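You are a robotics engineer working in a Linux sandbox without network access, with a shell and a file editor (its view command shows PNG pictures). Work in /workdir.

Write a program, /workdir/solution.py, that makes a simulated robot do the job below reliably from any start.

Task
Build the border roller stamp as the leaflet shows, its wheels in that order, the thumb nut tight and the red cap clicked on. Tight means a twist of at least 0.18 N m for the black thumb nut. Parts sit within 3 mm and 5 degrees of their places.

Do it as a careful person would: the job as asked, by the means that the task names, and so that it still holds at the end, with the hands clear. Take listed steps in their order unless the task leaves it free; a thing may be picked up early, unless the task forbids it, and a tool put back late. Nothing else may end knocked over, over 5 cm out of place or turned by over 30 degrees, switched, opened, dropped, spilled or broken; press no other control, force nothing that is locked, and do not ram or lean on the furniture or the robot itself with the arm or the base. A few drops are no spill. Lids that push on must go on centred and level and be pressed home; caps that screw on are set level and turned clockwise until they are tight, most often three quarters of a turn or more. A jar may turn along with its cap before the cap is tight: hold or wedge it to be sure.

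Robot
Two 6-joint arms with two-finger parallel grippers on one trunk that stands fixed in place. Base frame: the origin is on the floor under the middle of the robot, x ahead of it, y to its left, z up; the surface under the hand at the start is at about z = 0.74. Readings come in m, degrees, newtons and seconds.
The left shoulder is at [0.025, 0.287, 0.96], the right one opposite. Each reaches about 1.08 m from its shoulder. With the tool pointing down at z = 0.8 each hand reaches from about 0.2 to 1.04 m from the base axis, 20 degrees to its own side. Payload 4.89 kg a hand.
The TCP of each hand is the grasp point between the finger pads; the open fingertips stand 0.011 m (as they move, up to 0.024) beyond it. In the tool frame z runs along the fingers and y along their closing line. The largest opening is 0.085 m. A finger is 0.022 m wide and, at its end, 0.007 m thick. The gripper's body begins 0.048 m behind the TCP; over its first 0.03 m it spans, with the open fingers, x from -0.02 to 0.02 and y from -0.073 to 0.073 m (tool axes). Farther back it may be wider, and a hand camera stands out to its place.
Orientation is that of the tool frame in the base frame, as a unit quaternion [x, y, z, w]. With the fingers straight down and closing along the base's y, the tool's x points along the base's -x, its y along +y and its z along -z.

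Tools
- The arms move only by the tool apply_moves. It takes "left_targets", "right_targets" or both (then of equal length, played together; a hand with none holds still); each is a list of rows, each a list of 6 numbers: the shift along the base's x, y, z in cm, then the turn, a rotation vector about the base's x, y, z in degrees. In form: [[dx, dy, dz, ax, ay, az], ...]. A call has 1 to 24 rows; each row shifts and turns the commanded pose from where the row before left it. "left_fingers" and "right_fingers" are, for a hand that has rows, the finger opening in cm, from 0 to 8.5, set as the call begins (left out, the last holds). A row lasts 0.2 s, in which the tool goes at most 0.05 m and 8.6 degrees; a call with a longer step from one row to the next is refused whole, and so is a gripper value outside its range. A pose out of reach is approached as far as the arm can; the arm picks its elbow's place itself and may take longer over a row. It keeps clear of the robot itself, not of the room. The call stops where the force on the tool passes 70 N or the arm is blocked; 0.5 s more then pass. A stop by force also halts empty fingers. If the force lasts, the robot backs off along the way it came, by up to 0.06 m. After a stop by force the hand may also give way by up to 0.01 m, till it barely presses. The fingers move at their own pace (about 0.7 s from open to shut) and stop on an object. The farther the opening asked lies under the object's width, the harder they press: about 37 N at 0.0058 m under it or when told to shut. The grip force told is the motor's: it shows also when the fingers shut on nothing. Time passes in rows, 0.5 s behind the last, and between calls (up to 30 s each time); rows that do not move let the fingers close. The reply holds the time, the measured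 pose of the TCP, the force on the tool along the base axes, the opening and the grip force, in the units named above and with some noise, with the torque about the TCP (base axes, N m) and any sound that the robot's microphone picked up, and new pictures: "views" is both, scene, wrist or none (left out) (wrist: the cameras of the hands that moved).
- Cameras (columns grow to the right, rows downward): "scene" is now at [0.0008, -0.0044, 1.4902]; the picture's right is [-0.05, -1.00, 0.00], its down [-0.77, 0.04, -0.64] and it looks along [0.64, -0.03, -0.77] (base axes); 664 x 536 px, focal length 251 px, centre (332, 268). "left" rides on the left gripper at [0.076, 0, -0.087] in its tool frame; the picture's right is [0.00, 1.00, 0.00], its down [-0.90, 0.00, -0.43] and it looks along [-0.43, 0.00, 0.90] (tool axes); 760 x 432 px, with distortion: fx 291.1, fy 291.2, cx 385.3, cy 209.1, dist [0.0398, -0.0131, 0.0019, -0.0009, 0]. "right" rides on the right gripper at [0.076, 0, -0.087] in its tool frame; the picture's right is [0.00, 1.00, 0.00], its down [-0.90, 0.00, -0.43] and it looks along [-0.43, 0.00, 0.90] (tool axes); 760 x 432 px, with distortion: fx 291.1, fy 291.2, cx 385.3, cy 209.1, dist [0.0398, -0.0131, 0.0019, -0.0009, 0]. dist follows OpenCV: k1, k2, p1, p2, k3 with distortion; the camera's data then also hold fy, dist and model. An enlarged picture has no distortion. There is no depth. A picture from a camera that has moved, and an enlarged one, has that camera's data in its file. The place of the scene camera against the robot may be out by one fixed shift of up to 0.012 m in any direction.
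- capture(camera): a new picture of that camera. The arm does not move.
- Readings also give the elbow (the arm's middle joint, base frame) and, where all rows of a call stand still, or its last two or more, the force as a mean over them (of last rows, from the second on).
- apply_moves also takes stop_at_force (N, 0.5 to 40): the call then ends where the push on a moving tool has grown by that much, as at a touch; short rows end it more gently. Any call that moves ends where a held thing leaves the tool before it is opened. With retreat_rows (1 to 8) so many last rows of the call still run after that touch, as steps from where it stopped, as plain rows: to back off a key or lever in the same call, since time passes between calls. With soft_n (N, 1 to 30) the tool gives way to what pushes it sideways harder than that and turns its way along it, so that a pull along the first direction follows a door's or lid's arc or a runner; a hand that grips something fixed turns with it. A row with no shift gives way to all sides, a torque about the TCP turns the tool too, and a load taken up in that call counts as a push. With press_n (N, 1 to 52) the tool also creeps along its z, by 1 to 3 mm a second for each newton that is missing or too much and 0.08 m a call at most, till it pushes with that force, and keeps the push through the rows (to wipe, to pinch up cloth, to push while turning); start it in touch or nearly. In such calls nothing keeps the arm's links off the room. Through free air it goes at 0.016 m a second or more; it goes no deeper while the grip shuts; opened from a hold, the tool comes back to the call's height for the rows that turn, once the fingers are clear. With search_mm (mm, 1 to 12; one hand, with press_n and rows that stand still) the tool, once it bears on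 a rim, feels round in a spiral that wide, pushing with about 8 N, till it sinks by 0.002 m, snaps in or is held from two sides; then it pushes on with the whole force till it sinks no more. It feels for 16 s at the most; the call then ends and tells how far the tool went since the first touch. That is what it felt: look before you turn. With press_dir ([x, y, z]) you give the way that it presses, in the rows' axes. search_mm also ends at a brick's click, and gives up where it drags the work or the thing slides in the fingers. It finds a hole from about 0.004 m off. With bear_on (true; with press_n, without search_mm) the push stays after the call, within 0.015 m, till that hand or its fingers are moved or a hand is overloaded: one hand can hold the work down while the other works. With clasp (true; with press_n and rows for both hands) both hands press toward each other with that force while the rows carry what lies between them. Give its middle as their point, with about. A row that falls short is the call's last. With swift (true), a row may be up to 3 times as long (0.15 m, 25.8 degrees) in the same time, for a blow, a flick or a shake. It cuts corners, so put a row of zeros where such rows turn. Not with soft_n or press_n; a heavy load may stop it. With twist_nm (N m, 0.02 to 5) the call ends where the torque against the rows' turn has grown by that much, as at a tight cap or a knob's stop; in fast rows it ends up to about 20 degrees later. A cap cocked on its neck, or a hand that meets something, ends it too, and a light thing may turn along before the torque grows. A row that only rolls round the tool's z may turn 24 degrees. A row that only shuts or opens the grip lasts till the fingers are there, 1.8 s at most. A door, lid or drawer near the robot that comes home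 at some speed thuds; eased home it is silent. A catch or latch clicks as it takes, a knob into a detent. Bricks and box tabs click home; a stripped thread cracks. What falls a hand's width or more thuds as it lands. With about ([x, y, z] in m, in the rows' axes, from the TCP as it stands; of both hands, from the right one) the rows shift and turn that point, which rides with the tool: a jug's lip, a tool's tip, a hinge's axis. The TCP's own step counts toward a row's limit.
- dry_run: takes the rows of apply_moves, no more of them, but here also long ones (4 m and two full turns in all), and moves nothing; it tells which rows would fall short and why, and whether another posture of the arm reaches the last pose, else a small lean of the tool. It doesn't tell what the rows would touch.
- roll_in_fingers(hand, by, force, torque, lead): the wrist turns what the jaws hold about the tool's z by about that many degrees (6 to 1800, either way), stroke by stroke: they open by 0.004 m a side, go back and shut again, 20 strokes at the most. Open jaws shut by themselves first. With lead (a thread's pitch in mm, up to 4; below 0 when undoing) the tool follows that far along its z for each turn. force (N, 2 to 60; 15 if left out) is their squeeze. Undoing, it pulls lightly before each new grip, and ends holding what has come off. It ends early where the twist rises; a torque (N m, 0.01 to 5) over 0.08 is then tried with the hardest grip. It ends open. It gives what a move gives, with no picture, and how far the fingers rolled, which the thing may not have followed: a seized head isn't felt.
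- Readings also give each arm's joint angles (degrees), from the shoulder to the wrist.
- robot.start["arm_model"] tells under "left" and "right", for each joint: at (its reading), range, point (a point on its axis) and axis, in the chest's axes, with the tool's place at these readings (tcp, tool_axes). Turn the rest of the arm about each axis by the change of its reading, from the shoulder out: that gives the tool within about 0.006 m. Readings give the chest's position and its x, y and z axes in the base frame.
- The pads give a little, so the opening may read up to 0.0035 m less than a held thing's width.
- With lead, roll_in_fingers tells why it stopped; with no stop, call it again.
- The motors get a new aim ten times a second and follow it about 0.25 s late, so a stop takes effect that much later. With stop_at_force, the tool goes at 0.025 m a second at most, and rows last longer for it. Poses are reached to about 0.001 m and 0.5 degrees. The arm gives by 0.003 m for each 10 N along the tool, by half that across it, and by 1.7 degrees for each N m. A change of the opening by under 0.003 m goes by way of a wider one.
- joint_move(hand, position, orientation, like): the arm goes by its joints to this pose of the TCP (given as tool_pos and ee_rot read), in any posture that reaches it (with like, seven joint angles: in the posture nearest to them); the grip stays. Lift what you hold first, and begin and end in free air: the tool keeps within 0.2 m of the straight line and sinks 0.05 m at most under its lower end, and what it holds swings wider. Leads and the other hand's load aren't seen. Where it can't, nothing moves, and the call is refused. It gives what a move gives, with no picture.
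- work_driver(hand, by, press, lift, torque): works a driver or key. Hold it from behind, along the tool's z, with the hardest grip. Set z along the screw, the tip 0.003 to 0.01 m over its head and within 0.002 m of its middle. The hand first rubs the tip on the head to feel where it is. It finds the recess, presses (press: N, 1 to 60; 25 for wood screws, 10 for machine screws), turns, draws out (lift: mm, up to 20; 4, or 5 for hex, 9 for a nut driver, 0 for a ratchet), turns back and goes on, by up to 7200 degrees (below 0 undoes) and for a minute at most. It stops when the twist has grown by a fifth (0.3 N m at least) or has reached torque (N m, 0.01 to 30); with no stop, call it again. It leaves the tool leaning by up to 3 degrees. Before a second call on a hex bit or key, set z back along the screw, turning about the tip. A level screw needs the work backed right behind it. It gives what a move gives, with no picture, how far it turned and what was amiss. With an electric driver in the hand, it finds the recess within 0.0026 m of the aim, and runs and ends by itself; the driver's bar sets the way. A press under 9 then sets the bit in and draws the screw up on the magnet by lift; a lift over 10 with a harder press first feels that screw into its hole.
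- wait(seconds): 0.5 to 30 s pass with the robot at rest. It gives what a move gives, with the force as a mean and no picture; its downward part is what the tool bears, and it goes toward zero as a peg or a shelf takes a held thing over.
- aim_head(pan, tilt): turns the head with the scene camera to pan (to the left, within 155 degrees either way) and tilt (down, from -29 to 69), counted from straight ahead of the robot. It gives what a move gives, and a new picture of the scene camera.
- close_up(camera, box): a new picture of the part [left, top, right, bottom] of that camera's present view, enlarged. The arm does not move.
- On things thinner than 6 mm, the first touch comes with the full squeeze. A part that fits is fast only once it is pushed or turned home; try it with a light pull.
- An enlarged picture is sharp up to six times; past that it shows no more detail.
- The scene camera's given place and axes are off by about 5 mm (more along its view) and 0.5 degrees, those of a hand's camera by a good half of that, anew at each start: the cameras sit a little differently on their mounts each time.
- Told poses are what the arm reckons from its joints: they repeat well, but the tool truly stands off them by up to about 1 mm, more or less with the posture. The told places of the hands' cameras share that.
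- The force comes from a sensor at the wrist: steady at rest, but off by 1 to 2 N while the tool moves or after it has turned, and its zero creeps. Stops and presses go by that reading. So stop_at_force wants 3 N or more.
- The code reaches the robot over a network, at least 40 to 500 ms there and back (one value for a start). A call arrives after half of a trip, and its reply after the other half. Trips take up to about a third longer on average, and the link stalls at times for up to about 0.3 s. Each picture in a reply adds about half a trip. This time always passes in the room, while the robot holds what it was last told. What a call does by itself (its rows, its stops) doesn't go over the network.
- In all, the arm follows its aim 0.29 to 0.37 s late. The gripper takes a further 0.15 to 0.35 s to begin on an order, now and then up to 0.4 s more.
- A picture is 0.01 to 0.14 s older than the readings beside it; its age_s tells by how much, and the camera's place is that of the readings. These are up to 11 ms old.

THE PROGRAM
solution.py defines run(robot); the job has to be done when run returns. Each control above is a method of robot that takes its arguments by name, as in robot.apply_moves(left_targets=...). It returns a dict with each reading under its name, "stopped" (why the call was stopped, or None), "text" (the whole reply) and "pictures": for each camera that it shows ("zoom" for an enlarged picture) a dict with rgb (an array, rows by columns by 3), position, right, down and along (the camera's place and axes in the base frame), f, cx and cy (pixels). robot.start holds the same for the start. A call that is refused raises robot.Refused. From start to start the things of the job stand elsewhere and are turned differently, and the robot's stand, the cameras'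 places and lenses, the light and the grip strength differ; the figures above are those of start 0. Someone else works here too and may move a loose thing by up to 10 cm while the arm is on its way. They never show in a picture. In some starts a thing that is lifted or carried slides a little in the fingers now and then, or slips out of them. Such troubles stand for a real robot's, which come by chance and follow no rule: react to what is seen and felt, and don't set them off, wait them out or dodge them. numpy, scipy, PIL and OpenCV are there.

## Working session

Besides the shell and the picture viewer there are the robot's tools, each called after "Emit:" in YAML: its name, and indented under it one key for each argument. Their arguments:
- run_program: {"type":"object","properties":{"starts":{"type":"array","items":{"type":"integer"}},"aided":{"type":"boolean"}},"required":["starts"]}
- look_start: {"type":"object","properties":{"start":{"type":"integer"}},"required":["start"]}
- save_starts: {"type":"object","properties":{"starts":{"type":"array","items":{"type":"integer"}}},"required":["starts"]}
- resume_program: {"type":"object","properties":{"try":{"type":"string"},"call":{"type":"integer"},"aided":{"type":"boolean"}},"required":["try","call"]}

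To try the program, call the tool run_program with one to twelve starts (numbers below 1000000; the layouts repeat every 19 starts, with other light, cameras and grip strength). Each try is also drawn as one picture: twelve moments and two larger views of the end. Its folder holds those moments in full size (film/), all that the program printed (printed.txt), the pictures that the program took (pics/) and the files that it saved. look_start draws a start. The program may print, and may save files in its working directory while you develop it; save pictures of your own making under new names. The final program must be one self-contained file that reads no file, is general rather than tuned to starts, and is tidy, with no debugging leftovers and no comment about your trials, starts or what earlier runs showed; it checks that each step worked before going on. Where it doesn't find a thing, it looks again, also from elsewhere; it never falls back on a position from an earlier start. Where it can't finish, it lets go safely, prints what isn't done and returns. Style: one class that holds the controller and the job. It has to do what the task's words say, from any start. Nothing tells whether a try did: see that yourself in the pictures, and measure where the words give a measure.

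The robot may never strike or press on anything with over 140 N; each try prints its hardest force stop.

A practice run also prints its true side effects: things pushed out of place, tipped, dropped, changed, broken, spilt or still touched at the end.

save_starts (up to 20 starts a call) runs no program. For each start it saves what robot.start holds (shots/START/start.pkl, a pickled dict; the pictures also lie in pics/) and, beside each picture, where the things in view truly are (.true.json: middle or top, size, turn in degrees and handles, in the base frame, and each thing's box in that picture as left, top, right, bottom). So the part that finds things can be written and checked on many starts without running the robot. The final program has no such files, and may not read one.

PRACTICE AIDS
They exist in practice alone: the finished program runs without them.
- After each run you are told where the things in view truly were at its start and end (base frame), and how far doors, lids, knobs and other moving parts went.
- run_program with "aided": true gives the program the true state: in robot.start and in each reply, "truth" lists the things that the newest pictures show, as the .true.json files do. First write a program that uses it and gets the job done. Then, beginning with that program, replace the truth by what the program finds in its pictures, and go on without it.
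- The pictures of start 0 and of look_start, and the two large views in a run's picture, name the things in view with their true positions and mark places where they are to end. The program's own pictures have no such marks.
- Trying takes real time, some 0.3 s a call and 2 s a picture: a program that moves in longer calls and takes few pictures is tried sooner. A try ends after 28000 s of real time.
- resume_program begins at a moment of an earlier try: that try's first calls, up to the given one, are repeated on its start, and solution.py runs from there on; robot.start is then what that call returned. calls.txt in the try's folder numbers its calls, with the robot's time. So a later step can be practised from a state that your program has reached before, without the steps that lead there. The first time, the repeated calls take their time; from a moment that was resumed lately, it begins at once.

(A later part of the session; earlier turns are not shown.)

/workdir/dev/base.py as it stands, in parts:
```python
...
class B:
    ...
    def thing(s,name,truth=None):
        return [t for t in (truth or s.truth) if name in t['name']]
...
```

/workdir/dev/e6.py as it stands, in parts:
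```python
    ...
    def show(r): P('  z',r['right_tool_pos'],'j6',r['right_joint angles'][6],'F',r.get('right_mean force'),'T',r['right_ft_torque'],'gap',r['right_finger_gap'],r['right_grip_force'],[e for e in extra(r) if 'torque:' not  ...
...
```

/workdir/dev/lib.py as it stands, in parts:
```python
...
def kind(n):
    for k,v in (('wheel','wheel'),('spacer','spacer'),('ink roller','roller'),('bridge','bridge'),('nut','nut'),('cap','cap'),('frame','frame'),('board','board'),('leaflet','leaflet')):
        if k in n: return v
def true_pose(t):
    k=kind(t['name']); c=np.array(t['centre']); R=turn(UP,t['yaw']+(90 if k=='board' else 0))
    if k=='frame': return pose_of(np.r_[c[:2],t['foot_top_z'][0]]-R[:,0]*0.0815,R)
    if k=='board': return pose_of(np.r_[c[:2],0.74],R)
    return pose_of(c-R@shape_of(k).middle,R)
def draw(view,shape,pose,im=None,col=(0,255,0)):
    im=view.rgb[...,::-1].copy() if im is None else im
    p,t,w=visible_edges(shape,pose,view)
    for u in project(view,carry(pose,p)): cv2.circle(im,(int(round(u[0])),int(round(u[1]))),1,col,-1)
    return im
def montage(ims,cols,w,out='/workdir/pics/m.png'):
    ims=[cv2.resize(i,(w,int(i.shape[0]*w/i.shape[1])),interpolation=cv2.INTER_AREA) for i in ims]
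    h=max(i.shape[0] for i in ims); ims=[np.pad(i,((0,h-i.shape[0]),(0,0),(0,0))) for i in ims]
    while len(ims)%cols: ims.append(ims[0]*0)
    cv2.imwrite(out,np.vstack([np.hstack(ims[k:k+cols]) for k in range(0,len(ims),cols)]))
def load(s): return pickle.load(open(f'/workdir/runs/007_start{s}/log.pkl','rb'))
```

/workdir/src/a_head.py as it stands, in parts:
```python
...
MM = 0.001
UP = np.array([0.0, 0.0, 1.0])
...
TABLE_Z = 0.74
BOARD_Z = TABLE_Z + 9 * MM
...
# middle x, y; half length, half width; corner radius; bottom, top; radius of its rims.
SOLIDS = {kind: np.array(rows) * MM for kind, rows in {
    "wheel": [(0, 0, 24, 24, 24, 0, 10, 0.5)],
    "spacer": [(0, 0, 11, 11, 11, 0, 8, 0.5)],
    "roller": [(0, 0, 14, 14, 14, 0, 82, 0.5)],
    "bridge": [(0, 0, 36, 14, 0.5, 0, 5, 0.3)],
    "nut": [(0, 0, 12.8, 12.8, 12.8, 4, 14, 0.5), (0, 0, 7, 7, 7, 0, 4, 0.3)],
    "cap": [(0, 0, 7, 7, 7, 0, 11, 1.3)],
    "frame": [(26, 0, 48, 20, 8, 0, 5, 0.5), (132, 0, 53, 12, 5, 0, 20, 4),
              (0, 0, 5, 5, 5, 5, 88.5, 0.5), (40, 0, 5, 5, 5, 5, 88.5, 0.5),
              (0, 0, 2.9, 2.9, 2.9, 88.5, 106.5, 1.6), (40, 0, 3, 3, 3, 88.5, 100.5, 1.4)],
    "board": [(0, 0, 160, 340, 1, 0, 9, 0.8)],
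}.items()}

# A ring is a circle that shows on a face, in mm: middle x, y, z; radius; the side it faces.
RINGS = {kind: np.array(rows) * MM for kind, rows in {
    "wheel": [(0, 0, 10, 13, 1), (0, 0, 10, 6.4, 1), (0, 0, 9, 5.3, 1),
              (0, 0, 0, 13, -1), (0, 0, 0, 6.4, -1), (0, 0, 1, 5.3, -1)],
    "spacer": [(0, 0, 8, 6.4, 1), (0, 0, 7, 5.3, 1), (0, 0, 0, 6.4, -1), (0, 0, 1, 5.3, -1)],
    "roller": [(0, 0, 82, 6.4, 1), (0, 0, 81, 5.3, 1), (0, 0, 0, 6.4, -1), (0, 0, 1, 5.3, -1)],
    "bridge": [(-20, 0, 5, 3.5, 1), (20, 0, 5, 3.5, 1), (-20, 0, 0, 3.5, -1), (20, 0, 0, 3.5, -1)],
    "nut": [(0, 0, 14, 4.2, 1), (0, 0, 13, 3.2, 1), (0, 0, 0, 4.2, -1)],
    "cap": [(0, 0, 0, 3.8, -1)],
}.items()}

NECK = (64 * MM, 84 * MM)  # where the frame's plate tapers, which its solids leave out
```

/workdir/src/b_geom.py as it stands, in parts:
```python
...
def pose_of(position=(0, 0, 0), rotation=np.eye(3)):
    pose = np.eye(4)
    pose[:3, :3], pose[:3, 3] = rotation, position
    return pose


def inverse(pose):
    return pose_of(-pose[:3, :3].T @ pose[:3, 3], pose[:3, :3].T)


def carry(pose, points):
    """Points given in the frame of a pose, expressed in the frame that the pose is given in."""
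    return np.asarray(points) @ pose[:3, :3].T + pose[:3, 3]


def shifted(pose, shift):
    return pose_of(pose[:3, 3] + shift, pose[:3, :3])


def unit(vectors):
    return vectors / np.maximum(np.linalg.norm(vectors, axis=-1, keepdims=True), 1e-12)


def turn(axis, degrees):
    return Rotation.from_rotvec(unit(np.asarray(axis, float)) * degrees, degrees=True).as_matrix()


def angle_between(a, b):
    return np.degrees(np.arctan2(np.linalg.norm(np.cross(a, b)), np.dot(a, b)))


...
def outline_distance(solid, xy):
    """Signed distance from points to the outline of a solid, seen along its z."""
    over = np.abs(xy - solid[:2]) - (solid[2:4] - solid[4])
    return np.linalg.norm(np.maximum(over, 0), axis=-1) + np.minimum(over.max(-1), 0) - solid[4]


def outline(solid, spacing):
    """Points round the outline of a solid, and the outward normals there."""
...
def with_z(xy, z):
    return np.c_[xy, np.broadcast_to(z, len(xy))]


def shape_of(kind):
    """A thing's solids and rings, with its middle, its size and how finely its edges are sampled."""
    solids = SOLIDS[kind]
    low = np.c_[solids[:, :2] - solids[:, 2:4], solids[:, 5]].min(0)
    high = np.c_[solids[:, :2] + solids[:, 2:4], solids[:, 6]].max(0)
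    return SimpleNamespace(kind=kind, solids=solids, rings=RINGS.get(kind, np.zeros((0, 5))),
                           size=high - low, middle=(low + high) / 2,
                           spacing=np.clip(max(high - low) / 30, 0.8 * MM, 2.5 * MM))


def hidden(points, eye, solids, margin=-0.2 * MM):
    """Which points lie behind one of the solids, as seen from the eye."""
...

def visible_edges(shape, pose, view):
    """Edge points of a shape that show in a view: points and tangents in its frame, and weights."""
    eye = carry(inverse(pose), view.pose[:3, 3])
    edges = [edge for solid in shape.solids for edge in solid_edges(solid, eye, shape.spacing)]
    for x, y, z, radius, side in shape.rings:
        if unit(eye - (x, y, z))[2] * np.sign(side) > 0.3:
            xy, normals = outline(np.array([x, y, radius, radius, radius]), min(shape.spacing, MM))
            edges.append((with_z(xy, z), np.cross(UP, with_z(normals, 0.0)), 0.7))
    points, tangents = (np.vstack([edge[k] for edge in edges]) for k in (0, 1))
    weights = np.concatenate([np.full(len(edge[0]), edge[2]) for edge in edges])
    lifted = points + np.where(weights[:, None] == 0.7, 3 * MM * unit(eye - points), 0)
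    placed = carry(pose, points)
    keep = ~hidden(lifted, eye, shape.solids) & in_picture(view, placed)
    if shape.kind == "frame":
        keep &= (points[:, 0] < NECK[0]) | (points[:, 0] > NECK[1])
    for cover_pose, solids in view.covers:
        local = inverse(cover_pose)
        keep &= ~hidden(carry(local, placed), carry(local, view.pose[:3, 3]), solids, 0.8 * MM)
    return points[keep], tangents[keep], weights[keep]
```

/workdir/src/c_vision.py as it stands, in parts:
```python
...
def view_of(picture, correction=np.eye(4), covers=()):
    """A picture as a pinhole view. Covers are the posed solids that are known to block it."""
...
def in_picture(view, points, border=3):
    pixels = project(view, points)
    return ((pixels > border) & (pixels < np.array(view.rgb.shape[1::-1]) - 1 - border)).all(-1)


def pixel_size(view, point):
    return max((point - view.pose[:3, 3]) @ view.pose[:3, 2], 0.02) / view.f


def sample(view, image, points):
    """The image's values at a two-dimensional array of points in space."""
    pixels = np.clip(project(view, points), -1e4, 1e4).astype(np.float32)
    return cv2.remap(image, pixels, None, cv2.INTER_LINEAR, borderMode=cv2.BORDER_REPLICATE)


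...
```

```bash
cd /workdir; cut -c1-330 runs/008_start4/dev.txt | sed 's/TRUTH//'
```

```text
  z [0.6404, -0.0024, 0.8719] j6 -25.1 F [0.5, 0.56, 0.11] T [-0.1, 0.06, -0.01] gap 0.0384 0.1 ["right joints allow a turn about the tool's z of: [200.0, -150.0]"] 460.1
  z [0.6405, -0.0025, 0.872] j6 -25.2 F [1.03, 0.33, 0.3] T [-0.12, 0.06, 0.03] gap 0.0257 43.0 ["right joints allow a turn about the tool's z of: [200.0, -150.0]"] 462.1
  z [0.6413, -0.0025, 0.8717] j6 -25.1 F [-2.99, -2.41, 21.42] T [-0.21, 0.22, -0.02] gap 0.0257 42.6 ["right joints allow a turn about the tool's z of: [200.0, -150.0]"] 464.4
    [('frame', [0.627, -0.083, 0.802], -100.0, 0), ('b nut', [0.641, -0.002, 0.849], -100.0, 0), ('e cap', [0.365, -0.261, 0.745], 43.0, 0)]
  z [0.6414, -0.0023, 0.8715] j6 -15.5 F [-1.84, -2.67, 24.79] T [-0.18, 0.02, 0.11] gap 0.0257 43.3 ["right joints allow a turn about the tool's z of: [190.0, -160.0]"] 467.6
    [('frame', [0.627, -0.082, 0.802], -100.0, 0), ('b nut', [0.641, -0.002, 0.849], -109.0, 0), ('e cap', [0.365, -0.261, 0.745], 43.0, 0)]
  z [0.6413, -0.0019, 0.8712] j6 -5.7 F [-1.77, -1.92, 25.58] T [-0.2, 0.08, 0.08] gap 0.0257 43.4 ["right joints allow a turn about the tool's z of: [180.0, -170.0]"] 470.9
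    [('frame', [0.627, -0.082, 0.802], -100.0, 0), ('b nut', [0.641, -0.002, 0.849], -118.0, 0), ('e cap', [0.365, -0.261, 0.745], 43.0, 0)]
  z [0.6414, -0.0016, 0.8708] j6 4.0 F [-1.02, 0.85, 24.33] T [-0.18, 0.09, 0.16] gap 0.0257 42.9 ["right joints allow a turn about the tool's z of: [170.0, -180.0]"] 474.1
    [('frame', [0.624, -0.081, 0.802], -102.0, 0), ('b nut', [0.641, -0.001, 0.849], -126.0, 0), ('e cap', [0.365, -0.261, 0.745], 43.0, 0)]
  z [0.642, -0.0009, 0.8706] j6 14.4 F [-0.33, 1.06, 24.89] T [-0.24, 0.14, 0.2] gap 0.0257 42.5 ["right joints allow a turn about the tool's z of: [160.0, -190.0]"] 477.3
    [('frame', [0.618, -0.079, 0.802], -107.0, 0), ('b nut', [0.642, -0.001, 0.849], -134.0, 0), ('e cap', [0.365, -0.261, 0.745], 43.0, 0)]
  z [0.6419, -0.0008, 0.8702] j6 24.2 F [0.37, 3.55, 24.41] T [-0.24, 0.08, 0.22] gap 0.0257 43.1 ["right joints allow a turn about the tool's z of: [150.0, -200.0]"] 480.5
    [('frame', [0.609, -0.075, 0.802], -114.0, 0), ('b nut', [0.642, 0.0, 0.849], -143.0, 0), ('e cap', [0.365, -0.261, 0.745], 43.0, 0)]
  z [0.6417, -0.0008, 0.8692] j6 34.2 F [2.49, 3.68, 24.61] T [-0.3, 0.21, 0.22] gap 0.0257 42.0 ["right joints allow a turn about the tool's z of: [140.0, -210.0]"] 483.8
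    [('frame', [0.601, -0.071, 0.802], -119.0, 0), ('b nut', [0.642, 0.0, 0.849], -150.0, 0), ('e cap', [0.365, -0.261, 0.745], 43.0, 0)]
  z [0.6415, -0.0009, 0.8674] j6 44.7 F [2.78, 4.19, 23.82] T [-0.35, 0.25, -0.08] gap 0.026 42.6 ["right joints allow a turn about the tool's z of: [130.0, -220.0]"] 487.0
    [('frame', [0.601, -0.071, 0.802], -120.0, 0), ('b nut', [0.642, 0.0, 0.849], -151.0, 0), ('e cap', [0.365, -0.261, 0.745], 43.0, 0)]
  z [0.6418, -0.001, 0.8661] j6 54.2 F [1.7, 1.97, 24.87] T [-0.48, 0.36, 0.29] gap 0.0257 42.7 ["right joints allow a turn about the tool's z of: [120.0, -230.0]"] 490.2
    [('frame', [0.596, -0.069, 0.802], -124.0, 0), ('b nut', [0.641, -0.001, 0.849], -155.0, 0), ('e cap', [0.365, -0.261, 0.745], 43.0, 0)]
  z [0.642, -0.0012, 0.866] j6 64.1 F [2.55, 2.38, 24.66] T [-0.45, 0.31, 0.32] gap 0.0257 42.6 ["right joints allow a turn about the tool's z of: [110.0, -240.0]"] 493.4
    [('frame', [0.586, -0.06, 0.802], -133.0, 0), ('b nut', [0.641, -0.001, 0.849], -165.0, 0), ('e cap', [0.365, -0.261, 0.745], 43.0, 0)]
  z [0.6421, -0.0018, 0.866] j6 74.3 F [1.28, 1.08, 24.95] T [-0.51, 0.28, 0.21] gap 0.0257 42.9 ["right joints allow a turn about the tool's z of: [100.0, -250.0]"] 496.6
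    [('frame', [0.577, -0.051, 0.802], -143.0, 0), ('b nut', [0.641, -0.001, 0.849], -175.0, 0), ('e cap', [0.365, -0.261, 0.745], 43.0, 0)]
  z [0.6422, -0.0019, 0.866] j6 84.0 F [2.25, 2.81, 25.57] T [-0.62, 0.54, 0.33] gap 0.0257 43.3 ["right joints allow a turn about the tool's z of: [90.0, -260.0]"] 499.9
    [('frame', [0.57, -0.04, 0.802], -152.0, 0), ('b nut', [0.642, -0.001, 0.849], 176.0, 0), ('e cap', [0.365, -0.261, 0.745], 43.0, 0)]
  z [0.6422, -0.0017, 0.8661] j6 93.8 F [4.42, 3.31, 25.12] T [-0.53, 0.3, 0.4] gap 0.0252 42.9 ["right joints allow a turn about the tool's z of: [80.0, -270.0]"] 503.2
    [('frame', [0.565, -0.028, 0.802], -161.0, 0), ('b nut', [0.642, -0.001, 0.849], 167.0, 0), ('e cap', [0.365, -0.261, 0.745], 43.0, 0)]
  z [0.6422, -0.0018, 0.866] j6 94.1 F [4.9, 3.26, 25.41] T [-0.66, 0.59, 0.29] gap 0.0252 42.9 [] 504.8
  z [0.6422, -0.0018, 0.8661] j6 94.1 F [2.95, 3.3, 1.71] T [-0.55, 0.25, -0.04] gap 0.0399 0.0 ["right joints allow a turn about the tool's z of: [80.0, -270.0]"] 507.8
    [('frame', [0.565, -0.027, 0.802], -161.0, 0), ('b nut', [0.642, -0.001, 0.849], 167.0, 0), ('e cap', [0.365, -0.261, 0.745], 43.0, 0)]
go right [ 0.6422 -0.0018  0.9161] err mm [ -2.1  -0.1 -11.4] rot [-0.07 -0.09 -0.51] F [2.5, 3.1, 1.5] gap 0.0399 0.1  t 509.0
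    [('frame', [0.565, -0.027, 0.802], -161.0, 0), ('b nut', [0.642, -0.001, 0.849], 167.0, 0), ('e cap', [0.365, -0.261, 0.745], 43.0, 0)]
go right [ 0.365 -0.261  0.93 ] err mm [ -1.7  -0.4 -11. ] rot [-0.09 -0.13 -0.47] F [1.3, 1.2, 0.5] gap 0.0281 0.1  t 512.5
go right [ 0.365  -0.261   0.7794] err mm [ -1.6  -0.4 -11.4] rot [-0.11 -0.02 -0.36] F [1.1, 0.8, 1.0] gap 0.0281 0.2  t 514.0
go right [ 0.365  -0.261   0.7674] err mm [-1.2 -0.3 -3.9] rot [-0.11 -0.02 -0.36] F [-0.2, 0.3, -0.1] gap 0.0281 0.1 stopped in row 1 (right hand): the force on the tool changed by as muc t 515.2
go right [ 0.365  -0.261   0.7635] err mm [-1.6 -0.8  0.8] rot [ 0.02 -0.11 -0.36] F [-0.4, 0.6, 1.0] gap 0.0139 42.8  t 516.7
go right [ 0.365  -0.261   0.9064] err mm [-2.1 -1.   0. ] rot [-0.09 -0.13 -0.36] F [-1.1, 0.4, -0.5] gap 0.0139 43.1  t 518.3
go right [ 0.6042 -0.014   0.9064] err mm [-1.6793 -0.3773 -0.2   ] rot [-0.11 -0.02 -0.36] F [-0.8, -0.1, -0.6] gap 0.0139 42.9  t 520.8
go right [ 0.6042 -0.014   0.8804] err mm [-1.8793 -1.1773  0.1   ] rot [-0.09 -0.13 -0.36] F [-0.5, 0.2, -0.5] gap 0.0139 42.2  t 522.2
    [('frame', [0.565, -0.027, 0.802], -161.0, 0), ('b nut', [0.642, -0.001, 0.849], 167.0, 0), ('e cap', [0.604, -0.015, 0.862], 43.0, 0)]
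go right [ 0.6042 -0.014   0.8644] err mm [-1.8793 -1.0773  3.7   ] rot [-0.09 -0.13 -0.36] F [0.6, -0.4, 0.9] gap 0.0139 43.1 stopped in row 17 (right hand): the force on the tool changed by as mu t 526.1
depth 0.008299999999999974
    [('frame', [0.565, -0.027, 0.802], -161.0, 0), ('b nut', [0.642, -0.001, 0.849], 167.0, 0), ('e cap', [0.604, -0.014, 0.849], 43.0, 0)]
4 depth 0.008399999999999963
  z [0.6024, -0.015, 0.868] j6 6.8 F [0.03, -0.41, 3.5] T [0.0, 0.04, 0.01] gap 0.0139 43.1 ["right joints allow a turn about the tool's z of: [160.0, -180.0]"] 528.5
    [('frame', [0.565, -0.027, 0.802], -161.0, 0), ('b nut', [0.642, -0.001, 0.849], 167.0, 0), ('e cap', [0.604, -0.014, 0.849], 43.0, 0)]
8 depth 0.008599999999999941
  z [0.6028, -0.0144, 0.8678] j6 6.8 F [-0.44, -0.82, 7.07] T [0.03, 0.07, 0.0] gap 0.0139 42.5 ["right joints allow a turn about the tool's z of: [160.0, -180.0]"] 531.0
    [('frame', [0.565, -0.027, 0.802], -161.0, 0), ('b nut', [0.642, -0.001, 0.849], 167.0, 0), ('e cap', [0.604, -0.014, 0.849], 43.0, 0)]
12 depth 0.009599999999999942
  z [0.6027, -0.0147, 0.8668] j6 6.8 F [-1.53, -1.08, 10.88] T [0.01, 0.18, 0.0] gap 0.0139 42.7 ["right joints allow a turn about the tool's z of: [160.0, -180.0]", 'heard: snap'] 533.4
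    [('frame', [0.565, -0.027, 0.802], -161.0, 0), ('b nut', [0.642, -0.001, 0.849], 167.0, 0), ('e cap', [0.604, -0.014, 0.848], 43.0, 0)]
16 depth 0.009599999999999942
  z [0.6028, -0.0148, 0.8668] j6 6.7 F [-2.31, -1.51, 15.35] T [0.01, 0.11, -0.02] gap 0.0139 42.9 ["right joints allow a turn about the tool's z of: [160.0, -180.0]"] 535.8
    [('frame', [0.565, -0.027, 0.802], -161.0, 0), ('b nut', [0.642, -0.001, 0.849], 167.0, 0), ('e cap', [0.604, -0.014, 0.848], 43.0, 0)]
20 depth 0.009599999999999942
  z [0.6029, -0.0146, 0.8668] j6 6.8 F [-3.79, -2.06, 19.41] T [-0.09, 0.14, 0.0] gap 0.0139 42.9 ["right joints allow a turn about the tool's z of: [160.0, -180.0]"] 538.2
    [('frame', [0.565, -0.027, 0.802], -161.0, 0), ('b nut', [0.642, -0.001, 0.849], 167.0, 0), ('e cap', [0.604, -0.014, 0.848], 43.0, 0)]
25 depth 0.009599999999999942
  z [0.603, -0.0147, 0.8668] j6 6.7 F [-4.93, -0.76, 24.45] T [-0.07, 0.19, -0.01] gap 0.0139 42.9 ["right joints allow a turn about the tool's z of: [160.0, -180.0]"] 540.7
    [('frame', [0.565, -0.027, 0.802], -161.0, 0), ('b nut', [0.642, -0.001, 0.849], 167.0, 0), ('e cap', [0.604, -0.014, 0.848], 44.0, 0)]
30 depth 0.009699999999999931
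  z [0.6032, -0.0147, 0.8667] j6 6.7 F [-5.76, -1.3, 29.35] T [-0.09, 0.22, -0.01] gap 0.0139 42.5 ["right joints allow a turn about the tool's z of: [160.0, -180.0]"] 543.1
    [('frame', [0.565, -0.027, 0.802], -161.0, 0), ('b nut', [0.642, -0.001, 0.849], 167.0, 0), ('e cap', [0.604, -0.014, 0.848], 44.0, 0)]
['chest axes', 'chest position', 'head pan, tilt', 'left_ee_rot', 'left_elbow', 'left_finger_gap', 'left_ft_force', 'left_ft_torque', 'left_grip_force', 'left_joint angles', 'left_mean force', 'left_tool_pos', 'pictures', "right joints allow a turn about the tool's z of", 'right_ee_rot', 'right_elbow', 'right_finger_gap', 'right
go right [ 0.6032 -0.0147  0.8667] err mm [ 0.6  0.3 -2. ] rot [-0.19 -0.26 -0.36] F [-2.4, -0.8, 25.7] gap 0.0296 4.4  t 545.9
go right [ 0.6032 -0.0147  0.9167] err mm [  0.1  -1.1 -38.3] rot [-0.28  0.3  -0.36] F [0.4, 0.4, 0.2] gap 0.0292 0.1 stopped in row 2 (right hand): the held thing left the tool; the comma t 547.1
    [('frame', [0.565, -0.027, 0.802], -161.0, 0), ('b nut', [0.643, -0.001, 0.849], 167.0, 0), ('e cap', [0.605, -0.014, 0.848], 44.0, 0)]
go right [ 0.5569 -0.0303  0.93  ] err mm [-0.5033 -0.0989 -0.9   ] rot [-0.08 -0.25 -0.11] F [0.2, -0.1, -0.4] gap 0.0399 0.0  t 549.0
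go right [ 0.5569 -0.0303  0.7749] err mm [-0.4033  0.3011 -0.35  ] rot [-0.08 -0.25 -0.11] F [-0.7, 0.0, 0.3] gap 0.0399 0.0  t 555.9
go right [ 0.5569 -0.0303  0.7749] err mm [-0.6033  0.3011 -0.25  ] rot [-0.08 -0.25  0.  ] F [-1.3, 0.3, 0.0] gap 0.026 43.1  t 557.8
    [('frame', [0.567, -0.026, 0.802], -161.0, 0), ('b nut', [0.644, 0.0, 0.849], 167.0, 0), ('e cap', [0.606, -0.013, 0.848], 45.0, 0)]
go right [ 0.5569 -0.0303  0.8149] err mm [-1.0033 -0.4989 -1.15  ] rot [-0.13  0.09 -0.11] F [-0.4, -0.1, -4.8] gap 0.026 42.3  t 560.3
  z [0.5559, -0.0308, 0.8137] j6 7.0 F [-0.64, -0.01, -4.81] T [-0.04, 0.09, 0.0] gap 0.026 42.3 ["right joints allow a turn about the tool's z of: [160.0, -180.0]"] 560.3
    [('frame', [0.566, -0.027, 0.841], -161.0, 0), ('b nut', [0.644, 0.0, 0.888], 167.0, 0), ('e cap', [0.606, -0.013, 0.887], 44.0, 0)]
go right [ 0.5569 -0.1303  0.8149] err mm [-0.8033 -0.1989 -0.75  ] rot [-0.09  0.14  0.23] F [0.7, 1.4, -3.6] gap 0.026 42.8  t 562.4
go right [ 0.5569 -0.1303  0.7699] err mm [-1.1033 -0.1989  4.75  ] rot [-0.03 -0.11  0.12] F [0.3, -0.4, -5.3] gap 0.026 42.6 stopped in row 2 (right hand): the force on the tool changed by as muc t 565.0
go right [ 0.5569 -0.1303  0.7746] err mm [-0.1033 -0.1989  0.2   ] rot [ 0.11 -0.03  0.12] F [-0.1, 0.0, -0.2] gap 0.0408 0.0  t 566.5
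go right [ 0.5569 -0.1303  0.9346] err mm [-1.0033 -0.3989 -0.4   ] rot [ 0.09 -0.14  0.12] F [-0.4, -0.4, -0.8] gap 0.0408 0.0  t 568.2
    [('frame', [0.567, -0.135, 0.802], 154.0, 0), ('b nut', [0.64, -0.171, 0.849], 122.0, 0), ('e cap', [0.604, -0.154, 0.848], 0.0, 0)]
```

```bash
cd /workdir/dev && python3 - <<'E'
import re
s=open('../src/a_head.py').read()
a=s.index('SOLIDS = {'); b=s.index('NECK =')
s=s[:a]+'''SOLIDS = {kind: np.array(rows) * MM for kind, rows in {
    "wheel": [(0, 0, 23.9, 23.9, 23.9, 0, 10, 0.3)],
    "spacer": [(0, 0, 11, 11, 11, 0, 8, 0.6)],
    "roller": [(0, 0, 14.1, 14.1, 14.1, 0, 82, 0.3)],
    "bridge": [(0, 0, 35.8, 13.9, 0.5, 0, 5, 0.2)],
    "nut": [(0, 0, 12.9, 12.9, 12.9, 4, 14, 0.7), (0, 0, 7, 7, 7, 0, 4, 0.3)],
    "cap": [(0, 0, 7, 7, 7, 0, 11, 0.9)],
    "frame": [(132, 0, 53, 12.8, 6, 1, 20.5, 4.7), (26, 0, 47.7, 19.8, 9, 0, 5, 0.5),
              (0, 0, 5, 5, 5, 5, 88.4, 1), (40, 0, 5, 5, 5, 5, 88.4, 1),
              (0, 0, 3, 3, 3, 88.4, 106.2, 1.2), (40, 0, 2.8, 2.8, 2.8, 88.4, 100.2, 0.8)],
    "board": [(0, 0, 160, 340, 1, 0, 9, 0.8)],
}.items()}

# A ring is a circle that shows on a face, in mm: middle x, y, z; radius; the side it faces.
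RINGS = {kind: np.array(rows) * MM for kind, rows in {
    "wheel": [(0, 0, 10, 12.8, 1), (0, 0, 10, 6.3, 1), (0, 0, 9, 5.3, 1),
              (0, 0, 0, 12.8, -1), (0, 0, 0, 6.3, -1), (0, 0, 1, 5.3, -1)],
    "spacer": [(0, 0, 8, 6.2, 1), (0, 0, 7, 5.3, 1), (0, 0, 0, 6.2, -1), (0, 0, 1, 5.3, -1)],
    "roller": [(0, 0, 82, 6.2, 1), (0, 0, 81, 5.3, 1), (0, 0, 0, 6.2, -1), (0, 0, 1, 5.3, -1)],
    "bridge": [(-20, 0, 5, 3.5, 1), (20, 0, 5, 3.5, 1), (-20, 0, 0, 3.5, -1), (20, 0, 0, 3.5, -1)],
    "nut": [(0, 0, 14, 4.1, 1), (0, 0, 13, 3.3, 1), (0, 0, 0, 4.1, -1)],
    "cap": [(0, 0, 0, 3.8, -1)],
}.items()}

'''+s[b:]
open('../src/a_head.py','w').write(s)
E
cat > t_col.py <<'E'
from lib import *
C=pickle.load(open('cal.pkl','rb'))
import collections
S=collections.defaultdict(list); ims=[]
for s in range(8):
    for l in load(s):
        if l['tag'].startswith('hover'):
            t=l['target']; k=kind(t['name']); sh=shape_of(k); v=view_of(l,C[s,l['hand']])
            if t['tilt']>3 or (k in('spacer',) and t['foot_top_z'][0]<0.745 and len(ims)<14) or (s in(1,2) and k in('cap','bridge','nut','roller')): ims.append(v.rgb[:,120:640,::-1])
            if t['tilt']>3: continue
            p,q=fit(sh,true_pose(t),[v],(2,2,5,3,3,3))
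            r={'wheel':18,'spacer':8.5,'roller':10,'bridge':9,'nut':9,'cap':3}[k]*MM
            a=np.arange(24)*np.pi/12; pts=carry(p,np.c_[r*np.cos(a),r*np.sin(a),np.full(24,sh.size[2])])
            c=np.median(sample(v,v.rgb,pts[None])[0],0); S[t['name']].append(c)
            r=sh.size[0]/2+0.008; pts=carry(p,np.c_[r*np.cos(a),r*np.sin(a),np.zeros(24)])
            b=np.median(sample(v,v.rgb,pts[None])[0],0); S['board' if t['foot_top_z'][0]>0.745 else 'table'].append(b)
            if k in('spacer','nut','roller','bridge'): S['ratio '+k+(' b' if t['foot_top_z'][0]>0.745 else ' t')].append(np.full(3,100*c.max()/b.max()))
for n,c in sorted(S.items()):
    h=cv2.cvtColor(np.array(c,np.float32)[None],cv2.COLOR_RGB2HSV)[0]
    if 'red' in n: h[:,0]=(h[:,0]+180)%360-180
    print(f'{n:22s}',len(c),*[np.percentile(h[:,k],[0,10,50,90,100]).round(2 if k==1 else 0) for k in range(3)])
montage(ims[:30],6,310)
st=pickle.load(open('/workdir/shots/0/start.pkl','rb'))
print(st['arm_model']['left'])
E
python3 t_col.py
```

```text
black ink roller       8 [ 17.  18.  20. 344. 353.] [0.06 0.06 0.08 0.19 0.2 ] [44. 45. 50. 59. 60.]
black thumb nut        7 [ 22.  30.  38. 157. 257.] [0.02 0.03 0.07 0.16 0.22] [47. 48. 52. 69. 78.]
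board                  78 [25. 28. 31. 36. 39.] [0.32 0.37 0.44 0.51 0.57] [ 52.  95. 117. 141. 177.]
green stamp wheel      6 [ 99. 100. 103. 108. 111.] [0.6  0.63 0.67 0.69 0.7 ] [116. 125. 154. 182. 190.]
orange stamp wheel     7 [21. 21. 22. 23. 23.] [0.79 0.81 0.83 0.85 0.86] [100. 143. 190. 234. 254.]
pink stamp wheel       7 [332. 335. 341. 344. 345.] [0.57 0.58 0.61 0.63 0.64] [125. 163. 210. 241. 244.]
purple stamp wheel     6 [262. 264. 273. 279. 282.] [0.52 0.53 0.55 0.6  0.61] [106. 118. 149. 184. 194.]
ratio bridge b         8 [0. 0. 0. 0. 0.] [0. 0. 0. 0. 0.] [106. 108. 114. 121. 125.]
ratio nut b            7 [0. 0. 0. 0. 0.] [0. 0. 0. 0. 0.] [37. 38. 43. 44. 44.]
ratio roller b         7 [0. 0. 0. 0. 0.] [0. 0. 0. 0. 0.] [39. 40. 43. 46. 46.]
ratio roller t         1 [0. 0. 0. 0. 0.] [0. 0. 0. 0. 0.] [43. 43. 43. 43. 43.]
ratio spacer b         24 [0. 0. 0. 0. 0.] [0. 0. 0. 0. 0.] [113. 137. 166. 182. 192.]
ratio spacer t         5 [0. 0. 0. 0. 0.] [0. 0. 0. 0. 0.] [110. 122. 150. 161. 167.]
red axle cap           8 [-4. -2.  0.  1.  1.] [0.62 0.7  0.76 0.8  0.8 ] [ 94. 125. 154. 189. 204.]
steel bridge plate     8 [ 25.  29.  39. 198. 320.] [0.02 0.04 0.09 0.17 0.22] [123. 125. 140. 161. 162.]
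table                  16 [ 21.  30.  45. 223. 240.] [0.   0.02 0.09 0.21 0.33] [ 65.  69. 112. 172. 206.]
white spacer ring      29 [ 26.  28.  38. 110. 128.] [0.02 0.05 0.13 0.25 0.27] [ 81.  92. 195. 219. 246.]
yellow stamp wheel     8 [41. 42. 43. 47. 50.] [0.8  0.82 0.87 0.89 0.89] [168. 169. 176. 190. 206.]
{'at': [14.79, 8.43, 0.0, 101.68, 110.14, 90.04, 14.79], 'range': [[-170.0, 170.0], [-95.0, 112.0], [0.0, 0.0], [2.0, 164.0], [-66.0, 273.0], [-170.0, 170.0], [-175.0, 175.0]], 'point': [[0.06, 0.42, 0.0], [0.0248, 0.2866, 0.0], [0.0248, 0.2866, 0.0], [0.1185, 0.3973, 0.4204], [0.4744, 0.3034, 0.2856], [0.442, 0.1806, 0.2856], [0.5387, 0.1551, 0.1856]], 'axis': [[0.0, 0.0, -1.0], [0.2552, 0.9669, 0.0], [0.0, 0.0, 0.0], [0.2552, 0.9669, 0.0], [-0.2552, -0.9669, 0.0], [0.9669, -0.2552, 0.0004], [-0.0006, -0.0006, 1.0]], 'slides': [False, False, False, False, False, False, False], 'tcp': [0.5388, 0.1552, 0.0436], 'tool_axes': [[-1.0, -0.0002, -0.0006], [-0.0002, 1.0, 0.0006], [0.0006, 0.0006, -1.0]]}
```

View /workdir/pics/m.png

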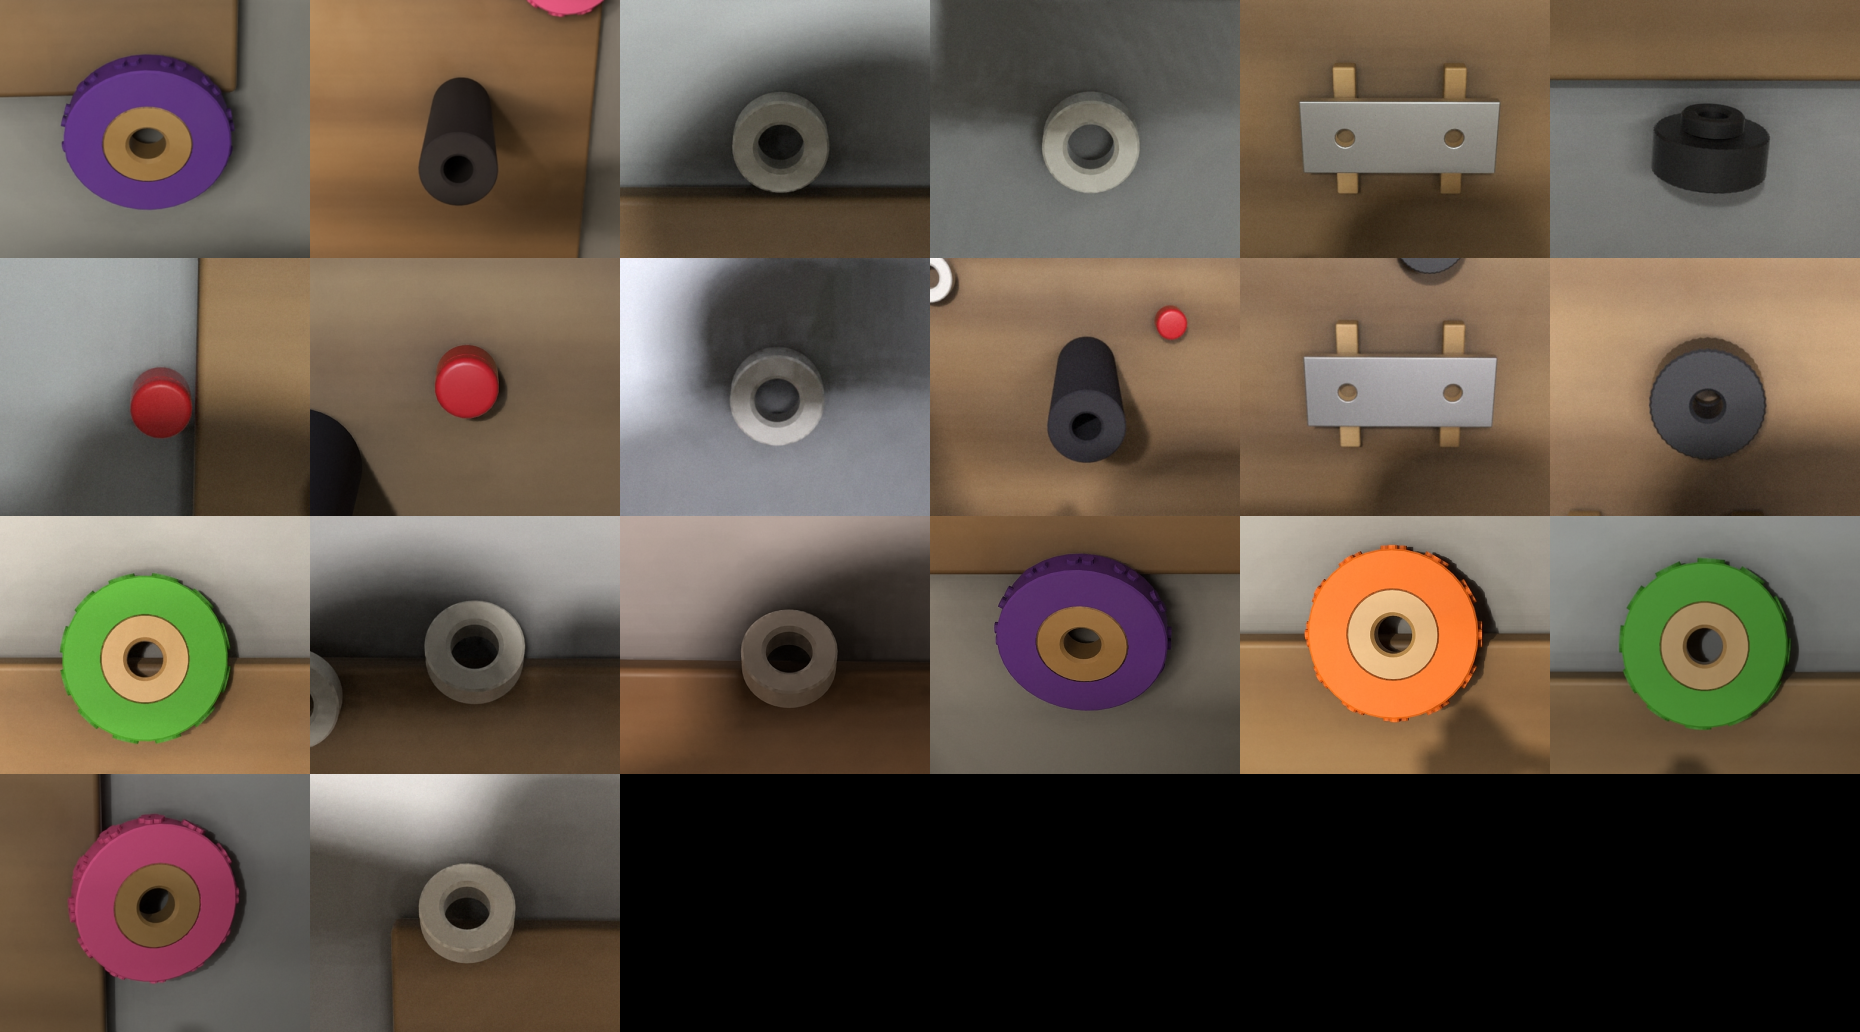

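```bash
cd /workdir && python3 - <<'E'
s=open('src/a_head.py').read()
s=s.rstrip('\n')+'''

# How far, in degrees, a thing's z may lean from the vertical where it has come to rest.
TILTS = {"wheel": (0, 18, 90), "spacer": (0, 25, 47, 90), "roller": (0, 90), "bridge": (0,),
         "nut": (0, 35, 60, 90, 140, 180), "cap": (0, 45, 90, 135, 180), "frame": (0,)}

# Hue and its tolerance in degrees, and the least saturation.
HUES = {"green": (105, 40, 0.4), "pink": (335, 17, 0.38), "yellow": (48, 13, 0.6),
        "purple": (272, 32, 0.35), "orange": (22, 11, 0.62), "red": (0, 11, 0.5)}
WHEEL_COLOURS = [colour for colour in HUES if colour != "red"]
'''
open('src/a_head.py','w').write(s)
E
cat > src/d_find.py <<'E'


# ---------------------------------------------------------------------------------- finding

def on_level(view, points, z):
    """Where the lines of sight through some points meet the height z."""
    eye = view.pose[:3, 3]
    return eye + (points - eye) * (z - eye[2]) / (points[..., 2:] - eye[2])


def level_grid(low, high, step, z):
    """Points that cover a level rectangle, x down the rows and y along them."""
    x, y = (np.arange(a, b + step / 2, step) for a, b in zip(low, high))
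    return np.stack(np.broadcast_arrays(x[:, None], y, z), -1)


def top_view(views, low, high, step=0.7 * MM):
    """Joins views taken from one place into one that looks straight down on the table."""
    grid = level_grid(low, high, step, TABLE_Z)
    rgb, inner = np.zeros(grid.shape, np.float32), np.zeros(grid.shape[:2], np.float32)
    for view in views:
        rows, columns = (np.bartlett(size) for size in view.rgb.shape[:2])
        weight = sample(view, np.outer(rows, columns).astype(np.float32), grid) ** 2 + 1e-12
        rgb += weight[..., None] * sample(view, view.rgb, grid)
        inner += weight
    eye = views[0].pose[:3, 3]
    cy, cx = (eye[:2] - low) / step + 0.5
    return view_of({"rgb": rgb / inner[..., None], "f": (eye[2] - TABLE_Z) / step, "cx": cx, "cy": cy,
                    "position": eye, "right": (0, 1, 0), "down": (1, 0, 0), "along": -UP},
                   covers=views[0].covers)


def colour_mask(colour, rgb):
    """Which pixels of a patch can be of that colour; greys are judged against the whole patch."""
    hue, saturation, value = cv2.split(cv2.cvtColor(rgb.astype(np.float32), cv2.COLOR_RGB2HSV))
    if colour in HUES:
        middle, tolerance, least = HUES[colour]
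        return (np.abs((hue - middle + 180) % 360 - 180) < tolerance) & (saturation > least)
    if colour == "black":
        return (value < min(0.75 * np.percentile(value, 70), 125)) & (saturation * value < 24)
    if colour == "wood":
        return (np.abs(hue - 33) < 17) & (saturation > 0.2)
    return (saturation < 0.36) & (value > 0.75 * np.median(value))


def skin(shape, pose, view):
    """Points just inside the outline of a shape's first solid, which show its colour."""
    solid = shape.solids[0]
    xy, normals = outline(solid, 3 * MM)
    middle = (solid[5] + solid[6]) / 2
    face = solid[6] - MM if carry(inverse(pose), view.pose[:3, 3])[2] > middle else solid[5] + MM
    return carry(pose, np.vstack([with_z(xy - 2.5 * MM * normals, z) for z in (face, middle)]))


def colour_share(thing, pose, view):
    """How much of a thing's skin has its colour, were it in that pose."""
    points, middle = skin(thing.shape, pose, view), carry(pose, thing.shape.middle)
    points = points[~covered(view, points)]
    around = level_grid(middle[:2] - 0.04, middle[:2] + 0.04, 3 * MM, middle[2]).reshape(-1, 3)
    mask = colour_mask(thing.colour, sample(view, view.rgb, np.vstack([points, around])[None]))
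    return mask[0, :len(points)].sum() / max(len(points), 1)


def resting_rotations(shape):
    """The ways in which a shape may lie, closely enough spaced for its outline to be matched."""
    is_round = shape.size[0] == shape.size[1]
    for tilt in TILTS[shape.kind]:
        count = int(np.clip(max(shape.size) / (2 * MM), 12, 72))
        if is_round and tilt != 90:
            count = 12 if tilt % 180 else 1
        for yaw in np.arange(count) * 360 / count:
            yield turn(UP, yaw) @ turn((0, 1, 0), tilt)


def resting_pose(shape, rotation, spot):
    """The pose of a shape that lies on a spot, its middle above that."""
    height = -((shape.points - shape.middle) @ rotation[2]).min()
    return pose_of(spot + height * UP - rotation @ shape.middle, rotation)


def matches(thing, view, spot, radius, poses):
    """Slides each pose over the level of a spot; yields score and pose where edges and colour agree."""
    shape = thing.shape
    step = max(np.clip(max(shape.size) / 45, 0.4 * MM, 1.8 * MM), 1.3 * pixel_size(view, spot))
    templates = [(pose, *visible_edges(shape, pose, view, whole=radius > 0.015)) for pose in poses]
    templates = [(pose, carry(pose, points), tangents @ pose[:3, :3].T, weights)
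                 for pose, points, tangents, weights in templates if len(points) >= 10]
    if not templates:
        return

    def cells(points):
        return (on_level(view, points, spot[2]) - spot)[:, :2] / step

    half = int(max(np.abs(cells(carry(pose, shape.points))).max() for pose, *_ in templates)) + 3
    slide = int(radius / step) + 1
    grid = level_grid(spot[:2] - (half + slide) * step, spot[:2] + (half + slide) * step, step, spot[2])
    coloured = colour_mask(thing.colour, sample(view, view.rgb, grid))
    tone = np.mean([sample(view, view.tone, grid + (x, y, 0)) for x, y
                    in itertools.product((-step / 4, step / 4), repeat=2)], axis=0)
    down, along = (cv2.Sobel(tone, -1, *order, scale=1 / 8) for order in ((0, 1), (1, 0)))
    edges = ((down + 1j * along) ** 2).sum(2)
    edges = edges / (np.abs(edges) + 0.05 ** 2) * in_picture(view, grid)
    layers = np.dstack([edges.real, edges.imag, coloured]).astype(np.float32)
    for pose, points, tangents, weights in templates:
        template = np.zeros((2 * half + 1, 2 * half + 1, 3), np.float32)
        across = -(unit(cells(points + MM * tangents) - cells(points)) @ (1, 1j)) ** 2
        across *= weights / weights.sum()
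        inside = skin(shape, pose, view)
        for layer, (where, values) in enumerate(((points, across.real), (points, across.imag),
                                                 (inside, 0.4 / len(inside)))):
            np.add.at(template[..., layer], tuple(np.rint(cells(where).T + half).astype(int)), values)
        scores = cv2.matchTemplate(layers, template, cv2.TM_CCORR)
        peaks = np.argwhere(scores == cv2.dilate(scores, np.ones((15, 15))))
        for peak in peaks[np.argsort(-scores[tuple(peaks.T)])[:4]]:
            yield scores[tuple(peak)], shifted(pose, np.r_[(peak - slide) * step, 0])


def search(thing, views, spot, radius):
    """The best pose of a thing that lies near a spot, and how well the views support it."""
    shape = thing.shape
    poses = [resting_pose(shape, rotation, spot) for rotation in resting_rotations(shape)]
    found = sorted(matches(thing, views[0], spot, radius, poses), key=lambda match: -match[0])
    level = [match for match in found if match[1][2, 2] > 0.99]
    best = poses[0], 0.0
    for _, pose in level[:1] + found[:5]:
        pose, support = fit(shape, pose, views, (8, 8, 8, 6, 6, 5), min(max(shape.size) / 12, 5 * MM))
        support *= min(1.0, colour_share(thing, pose, views[0]) / 0.5)
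        if support > best[1] + 0.01:
            best = pose, support
    return best


def scan(thing, view, low, high, ground):
    """All poses in a level rectangle where a view shows such a thing, the clearest first."""
    shape, radius = thing.shape, 0.12 * (view.pose[2, 3] - TABLE_Z)
    rotations = list(resting_rotations(shape))
    found = []
    for spot in level_grid(low + radius, high, 2 * radius, BOARD_Z).reshape(-1, 3):
        patch = level_grid(spot[:2] - radius - 0.04, spot[:2] + radius + 0.04, 2 * MM, BOARD_Z)
        if (colour_mask(thing.colour, sample(view, view.rgb, patch)) & in_picture(view, patch)).sum() > 15:
            poses = [resting_pose(shape, rotation, spot) for rotation in rotations]
            found += matches(thing, view, spot, radius, poses)
    spots = []
    for _, pose in sorted(found, key=lambda match: -match[0]):
        xy = carry(pose, shape.middle)[:2]
        if len(spots) < 10 and all(np.linalg.norm(xy - spot[:2]) > 0.018 for spot in spots):
            spots.append(np.r_[xy, ground(xy)])
    results = [search(thing, [view], spot, 0.012) for spot in spots]
    return sorted((result for result in results if result[1] > 0.3), key=lambda result: -result[1])


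def find_board(view):
    """The pose of the wooden board in a view from above, or None."""
    small = cv2.resize(view.rgb, None, fx=0.25, fy=0.25, interpolation=cv2.INTER_AREA)
    warmth = np.uint8(np.clip(100 + 130 * np.log((small[..., 0] + 5.0) / (small[..., 2] + 5.0)), 0, 255))
    warm = cv2.threshold(warmth, 0, 1, cv2.THRESH_OTSU)[1] & colour_mask("wood", small)
    warm = cv2.morphologyEx(warm, cv2.MORPH_OPEN, np.ones((15, 15)))
    shape, scale = shape_of("board"), 4 * pixel_size(view, BOARD_Z * UP)
    for contour in cv2.findContours(warm, cv2.RETR_EXTERNAL, cv2.CHAIN_APPROX_SIMPLE)[0]:
        corners = (cv2.boxPoints(cv2.minAreaRect(contour)) - view.centre / 4)[:, ::-1] * scale
        short, long = sorted(np.diff(corners[:3], axis=0), key=np.linalg.norm)
        if np.allclose(np.linalg.norm([short, long], axis=1), shape.size[:2], rtol=0.15):
            middle = np.r_[view.pose[:2, 3] + corners.mean(0), TABLE_Z]
            return pose_of(middle, turn(UP, np.degrees(np.arctan(short[1] / short[0]))))
    return None
E
python3 - <<'E'
s=open('/workdir/src/b_geom.py').read()
s=s.replace('''def shape_of(kind):
    """A thing's solids and rings, with its middle, its size and how finely its edges are sampled."""''','''def surface(solid, spacing):
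    """Points all over a solid."""
    xy = outline(solid, spacing)[0]
    heights = np.linspace(solid[5], solid[6], int((solid[6] - solid[5]) / spacing) + 2)
    shares = np.arange(0, 1, spacing / min(solid[2:4]))
    return np.vstack([with_z(xy, z) for z in heights] + [
        with_z(solid[:2] + share * (xy - solid[:2]), z) for share in shares for z in solid[5:7]])


def shape_of(kind):
    """A thing's solids, rings and surface points, its middle and size, and its edges' spacing."""''')
s=s.replace('''                           size=high - low, middle''','''                           points=np.vstack([surface(solid, 5 * MM) for solid in solids]),
                           size=high - low, middle''')
s=s.replace('''def visible_edges(shape, pose, view):
    """Edge points of a shape that show in a view: points and tangents in its frame, and weights."""''','''def covered(view, points):
    """Which points a view cannot show."""
    blocked = ~in_picture(view, points)
    for pose, solids in view.covers:
        local = inverse(pose)
        blocked |= hidden(carry(local, points), carry(local, view.pose[:3, 3]), solids, 0.8 * MM)
    return blocked


def visible_edges(shape, pose, view, whole=False):
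    """Edge points of a shape that show in a view: points and tangents in its frame, and weights.

    With whole, only those that the shape itself hides are left out.
    """''')
a=s.index('    placed = carry(pose, points)\n    keep = ~hidden')
s=s[:a]+'''    keep = ~hidden(lifted, eye, shape.solids)
    if shape.kind == "frame":
        keep &= (points[:, 0] < NECK[0]) | (points[:, 0] > NECK[1])
    if not whole:
        keep &= ~covered(view, carry(pose, points))
    return points[keep], tangents[keep], weights[keep]
'''
open('/workdir/src/b_geom.py','w').write(s)
E
cat >> dev/lib.py <<'E'
def colour(n):
    if 'frame' in n: return 'wood'
    c=n.split()[0]; return c if c in HUES or c=='black' else 'grey'
def thing_of(n): return SimpleNamespace(shape=shape_of(kind(n)),colour=colour(n),name=n)
E
cat > dev/t_survey.py <<'E'
from lib import *
LOW,HIGH=np.array([0.30,-0.58]),np.array([1.02,0.58])
for s in map(int,sys.argv[1:]):
    L=load(s); T=L[0]['truth']; t0=time.time()
    v=top_view([view_of(l) for l in L if l['tag']=='tile'],LOW,HIGH); del L
    b=find_board(v); tb=true_pose([t for t in T if 'board' in t['name']][0])
    print('start',s,'board err',(b-tb)[:2,3]/MM,np.degrees(b[1,0]),round(time.time()-t0,1))
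    g=lambda xy: BOARD_Z if outline_distance(SOLIDS['board'][0],carry(inverse(b),np.r_[xy,0])[:2])<0 else TABLE_Z
    im=v.rgb[...,::-1].copy()
    for n in sorted({t['name'] for t in T}):
        if kind(n) in('board','leaflet'): continue
        th=thing_of(n); t0=time.time(); R=scan(th,v,LOW,HIGH,g); o=[]
        for p,q in R[:7]:
            c=carry(p,th.shape.middle); t=min((t for t in T if t['name']==n),key=lambda t:np.linalg.norm(c-t['centre']))
            d=np.linalg.norm(c-t['centre']); leaf=c[0]>tb[0,3]+0.18 and abs(c[1]-tb[1,3])<0.29
            o.append(f"{q:.2f}"+(f"[{d/MM:.0f}mm {angle_between(p[:3,2],UP):.0f}/{t['tilt']}]" if d<0.03 else 'L' if leaf else 'X'))
            if q>0.5: draw(v,th.shape,p,im,(0,255,0) if d<0.03 else (0,0,255))
        print(f'  {n:20s} {time.time()-t0:.1f}s',*o)
    cv2.imwrite(f'/workdir/pics/top{s}.png',im)
E
cd dev; export OMP_NUM_THREADS=1 OPENBLAS_NUM_THREADS=1; python3 t_survey.py 0 > /tmp/a & python3 t_survey.py 1 >/tmp/b; wait; cat /tmp/a /tmp/b
```

```text
Traceback (most recent call last):
  File "/workdir/dev/t_survey.py", line 6, in <module>
    b=find_board(v); tb=true_pose([t for t in T if 'board' in t['name']][0])
                                  ~~~~~~~~~~~~~~~~~~~~~~~~~~~~~~~~~~~~~~^^^
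IndexError: list index out of range
Traceback (most recent call last):
  File "/workdir/dev/t_survey.py", line 6, in <module>
    b=find_board(v); tb=true_pose([t for t in T if 'board' in t['name']][0])
                                  ~~~~~~~~~~~~~~~~~~~~~~~~~~~~~~~~~~~~~~^^^
IndexError: list index out of range
```

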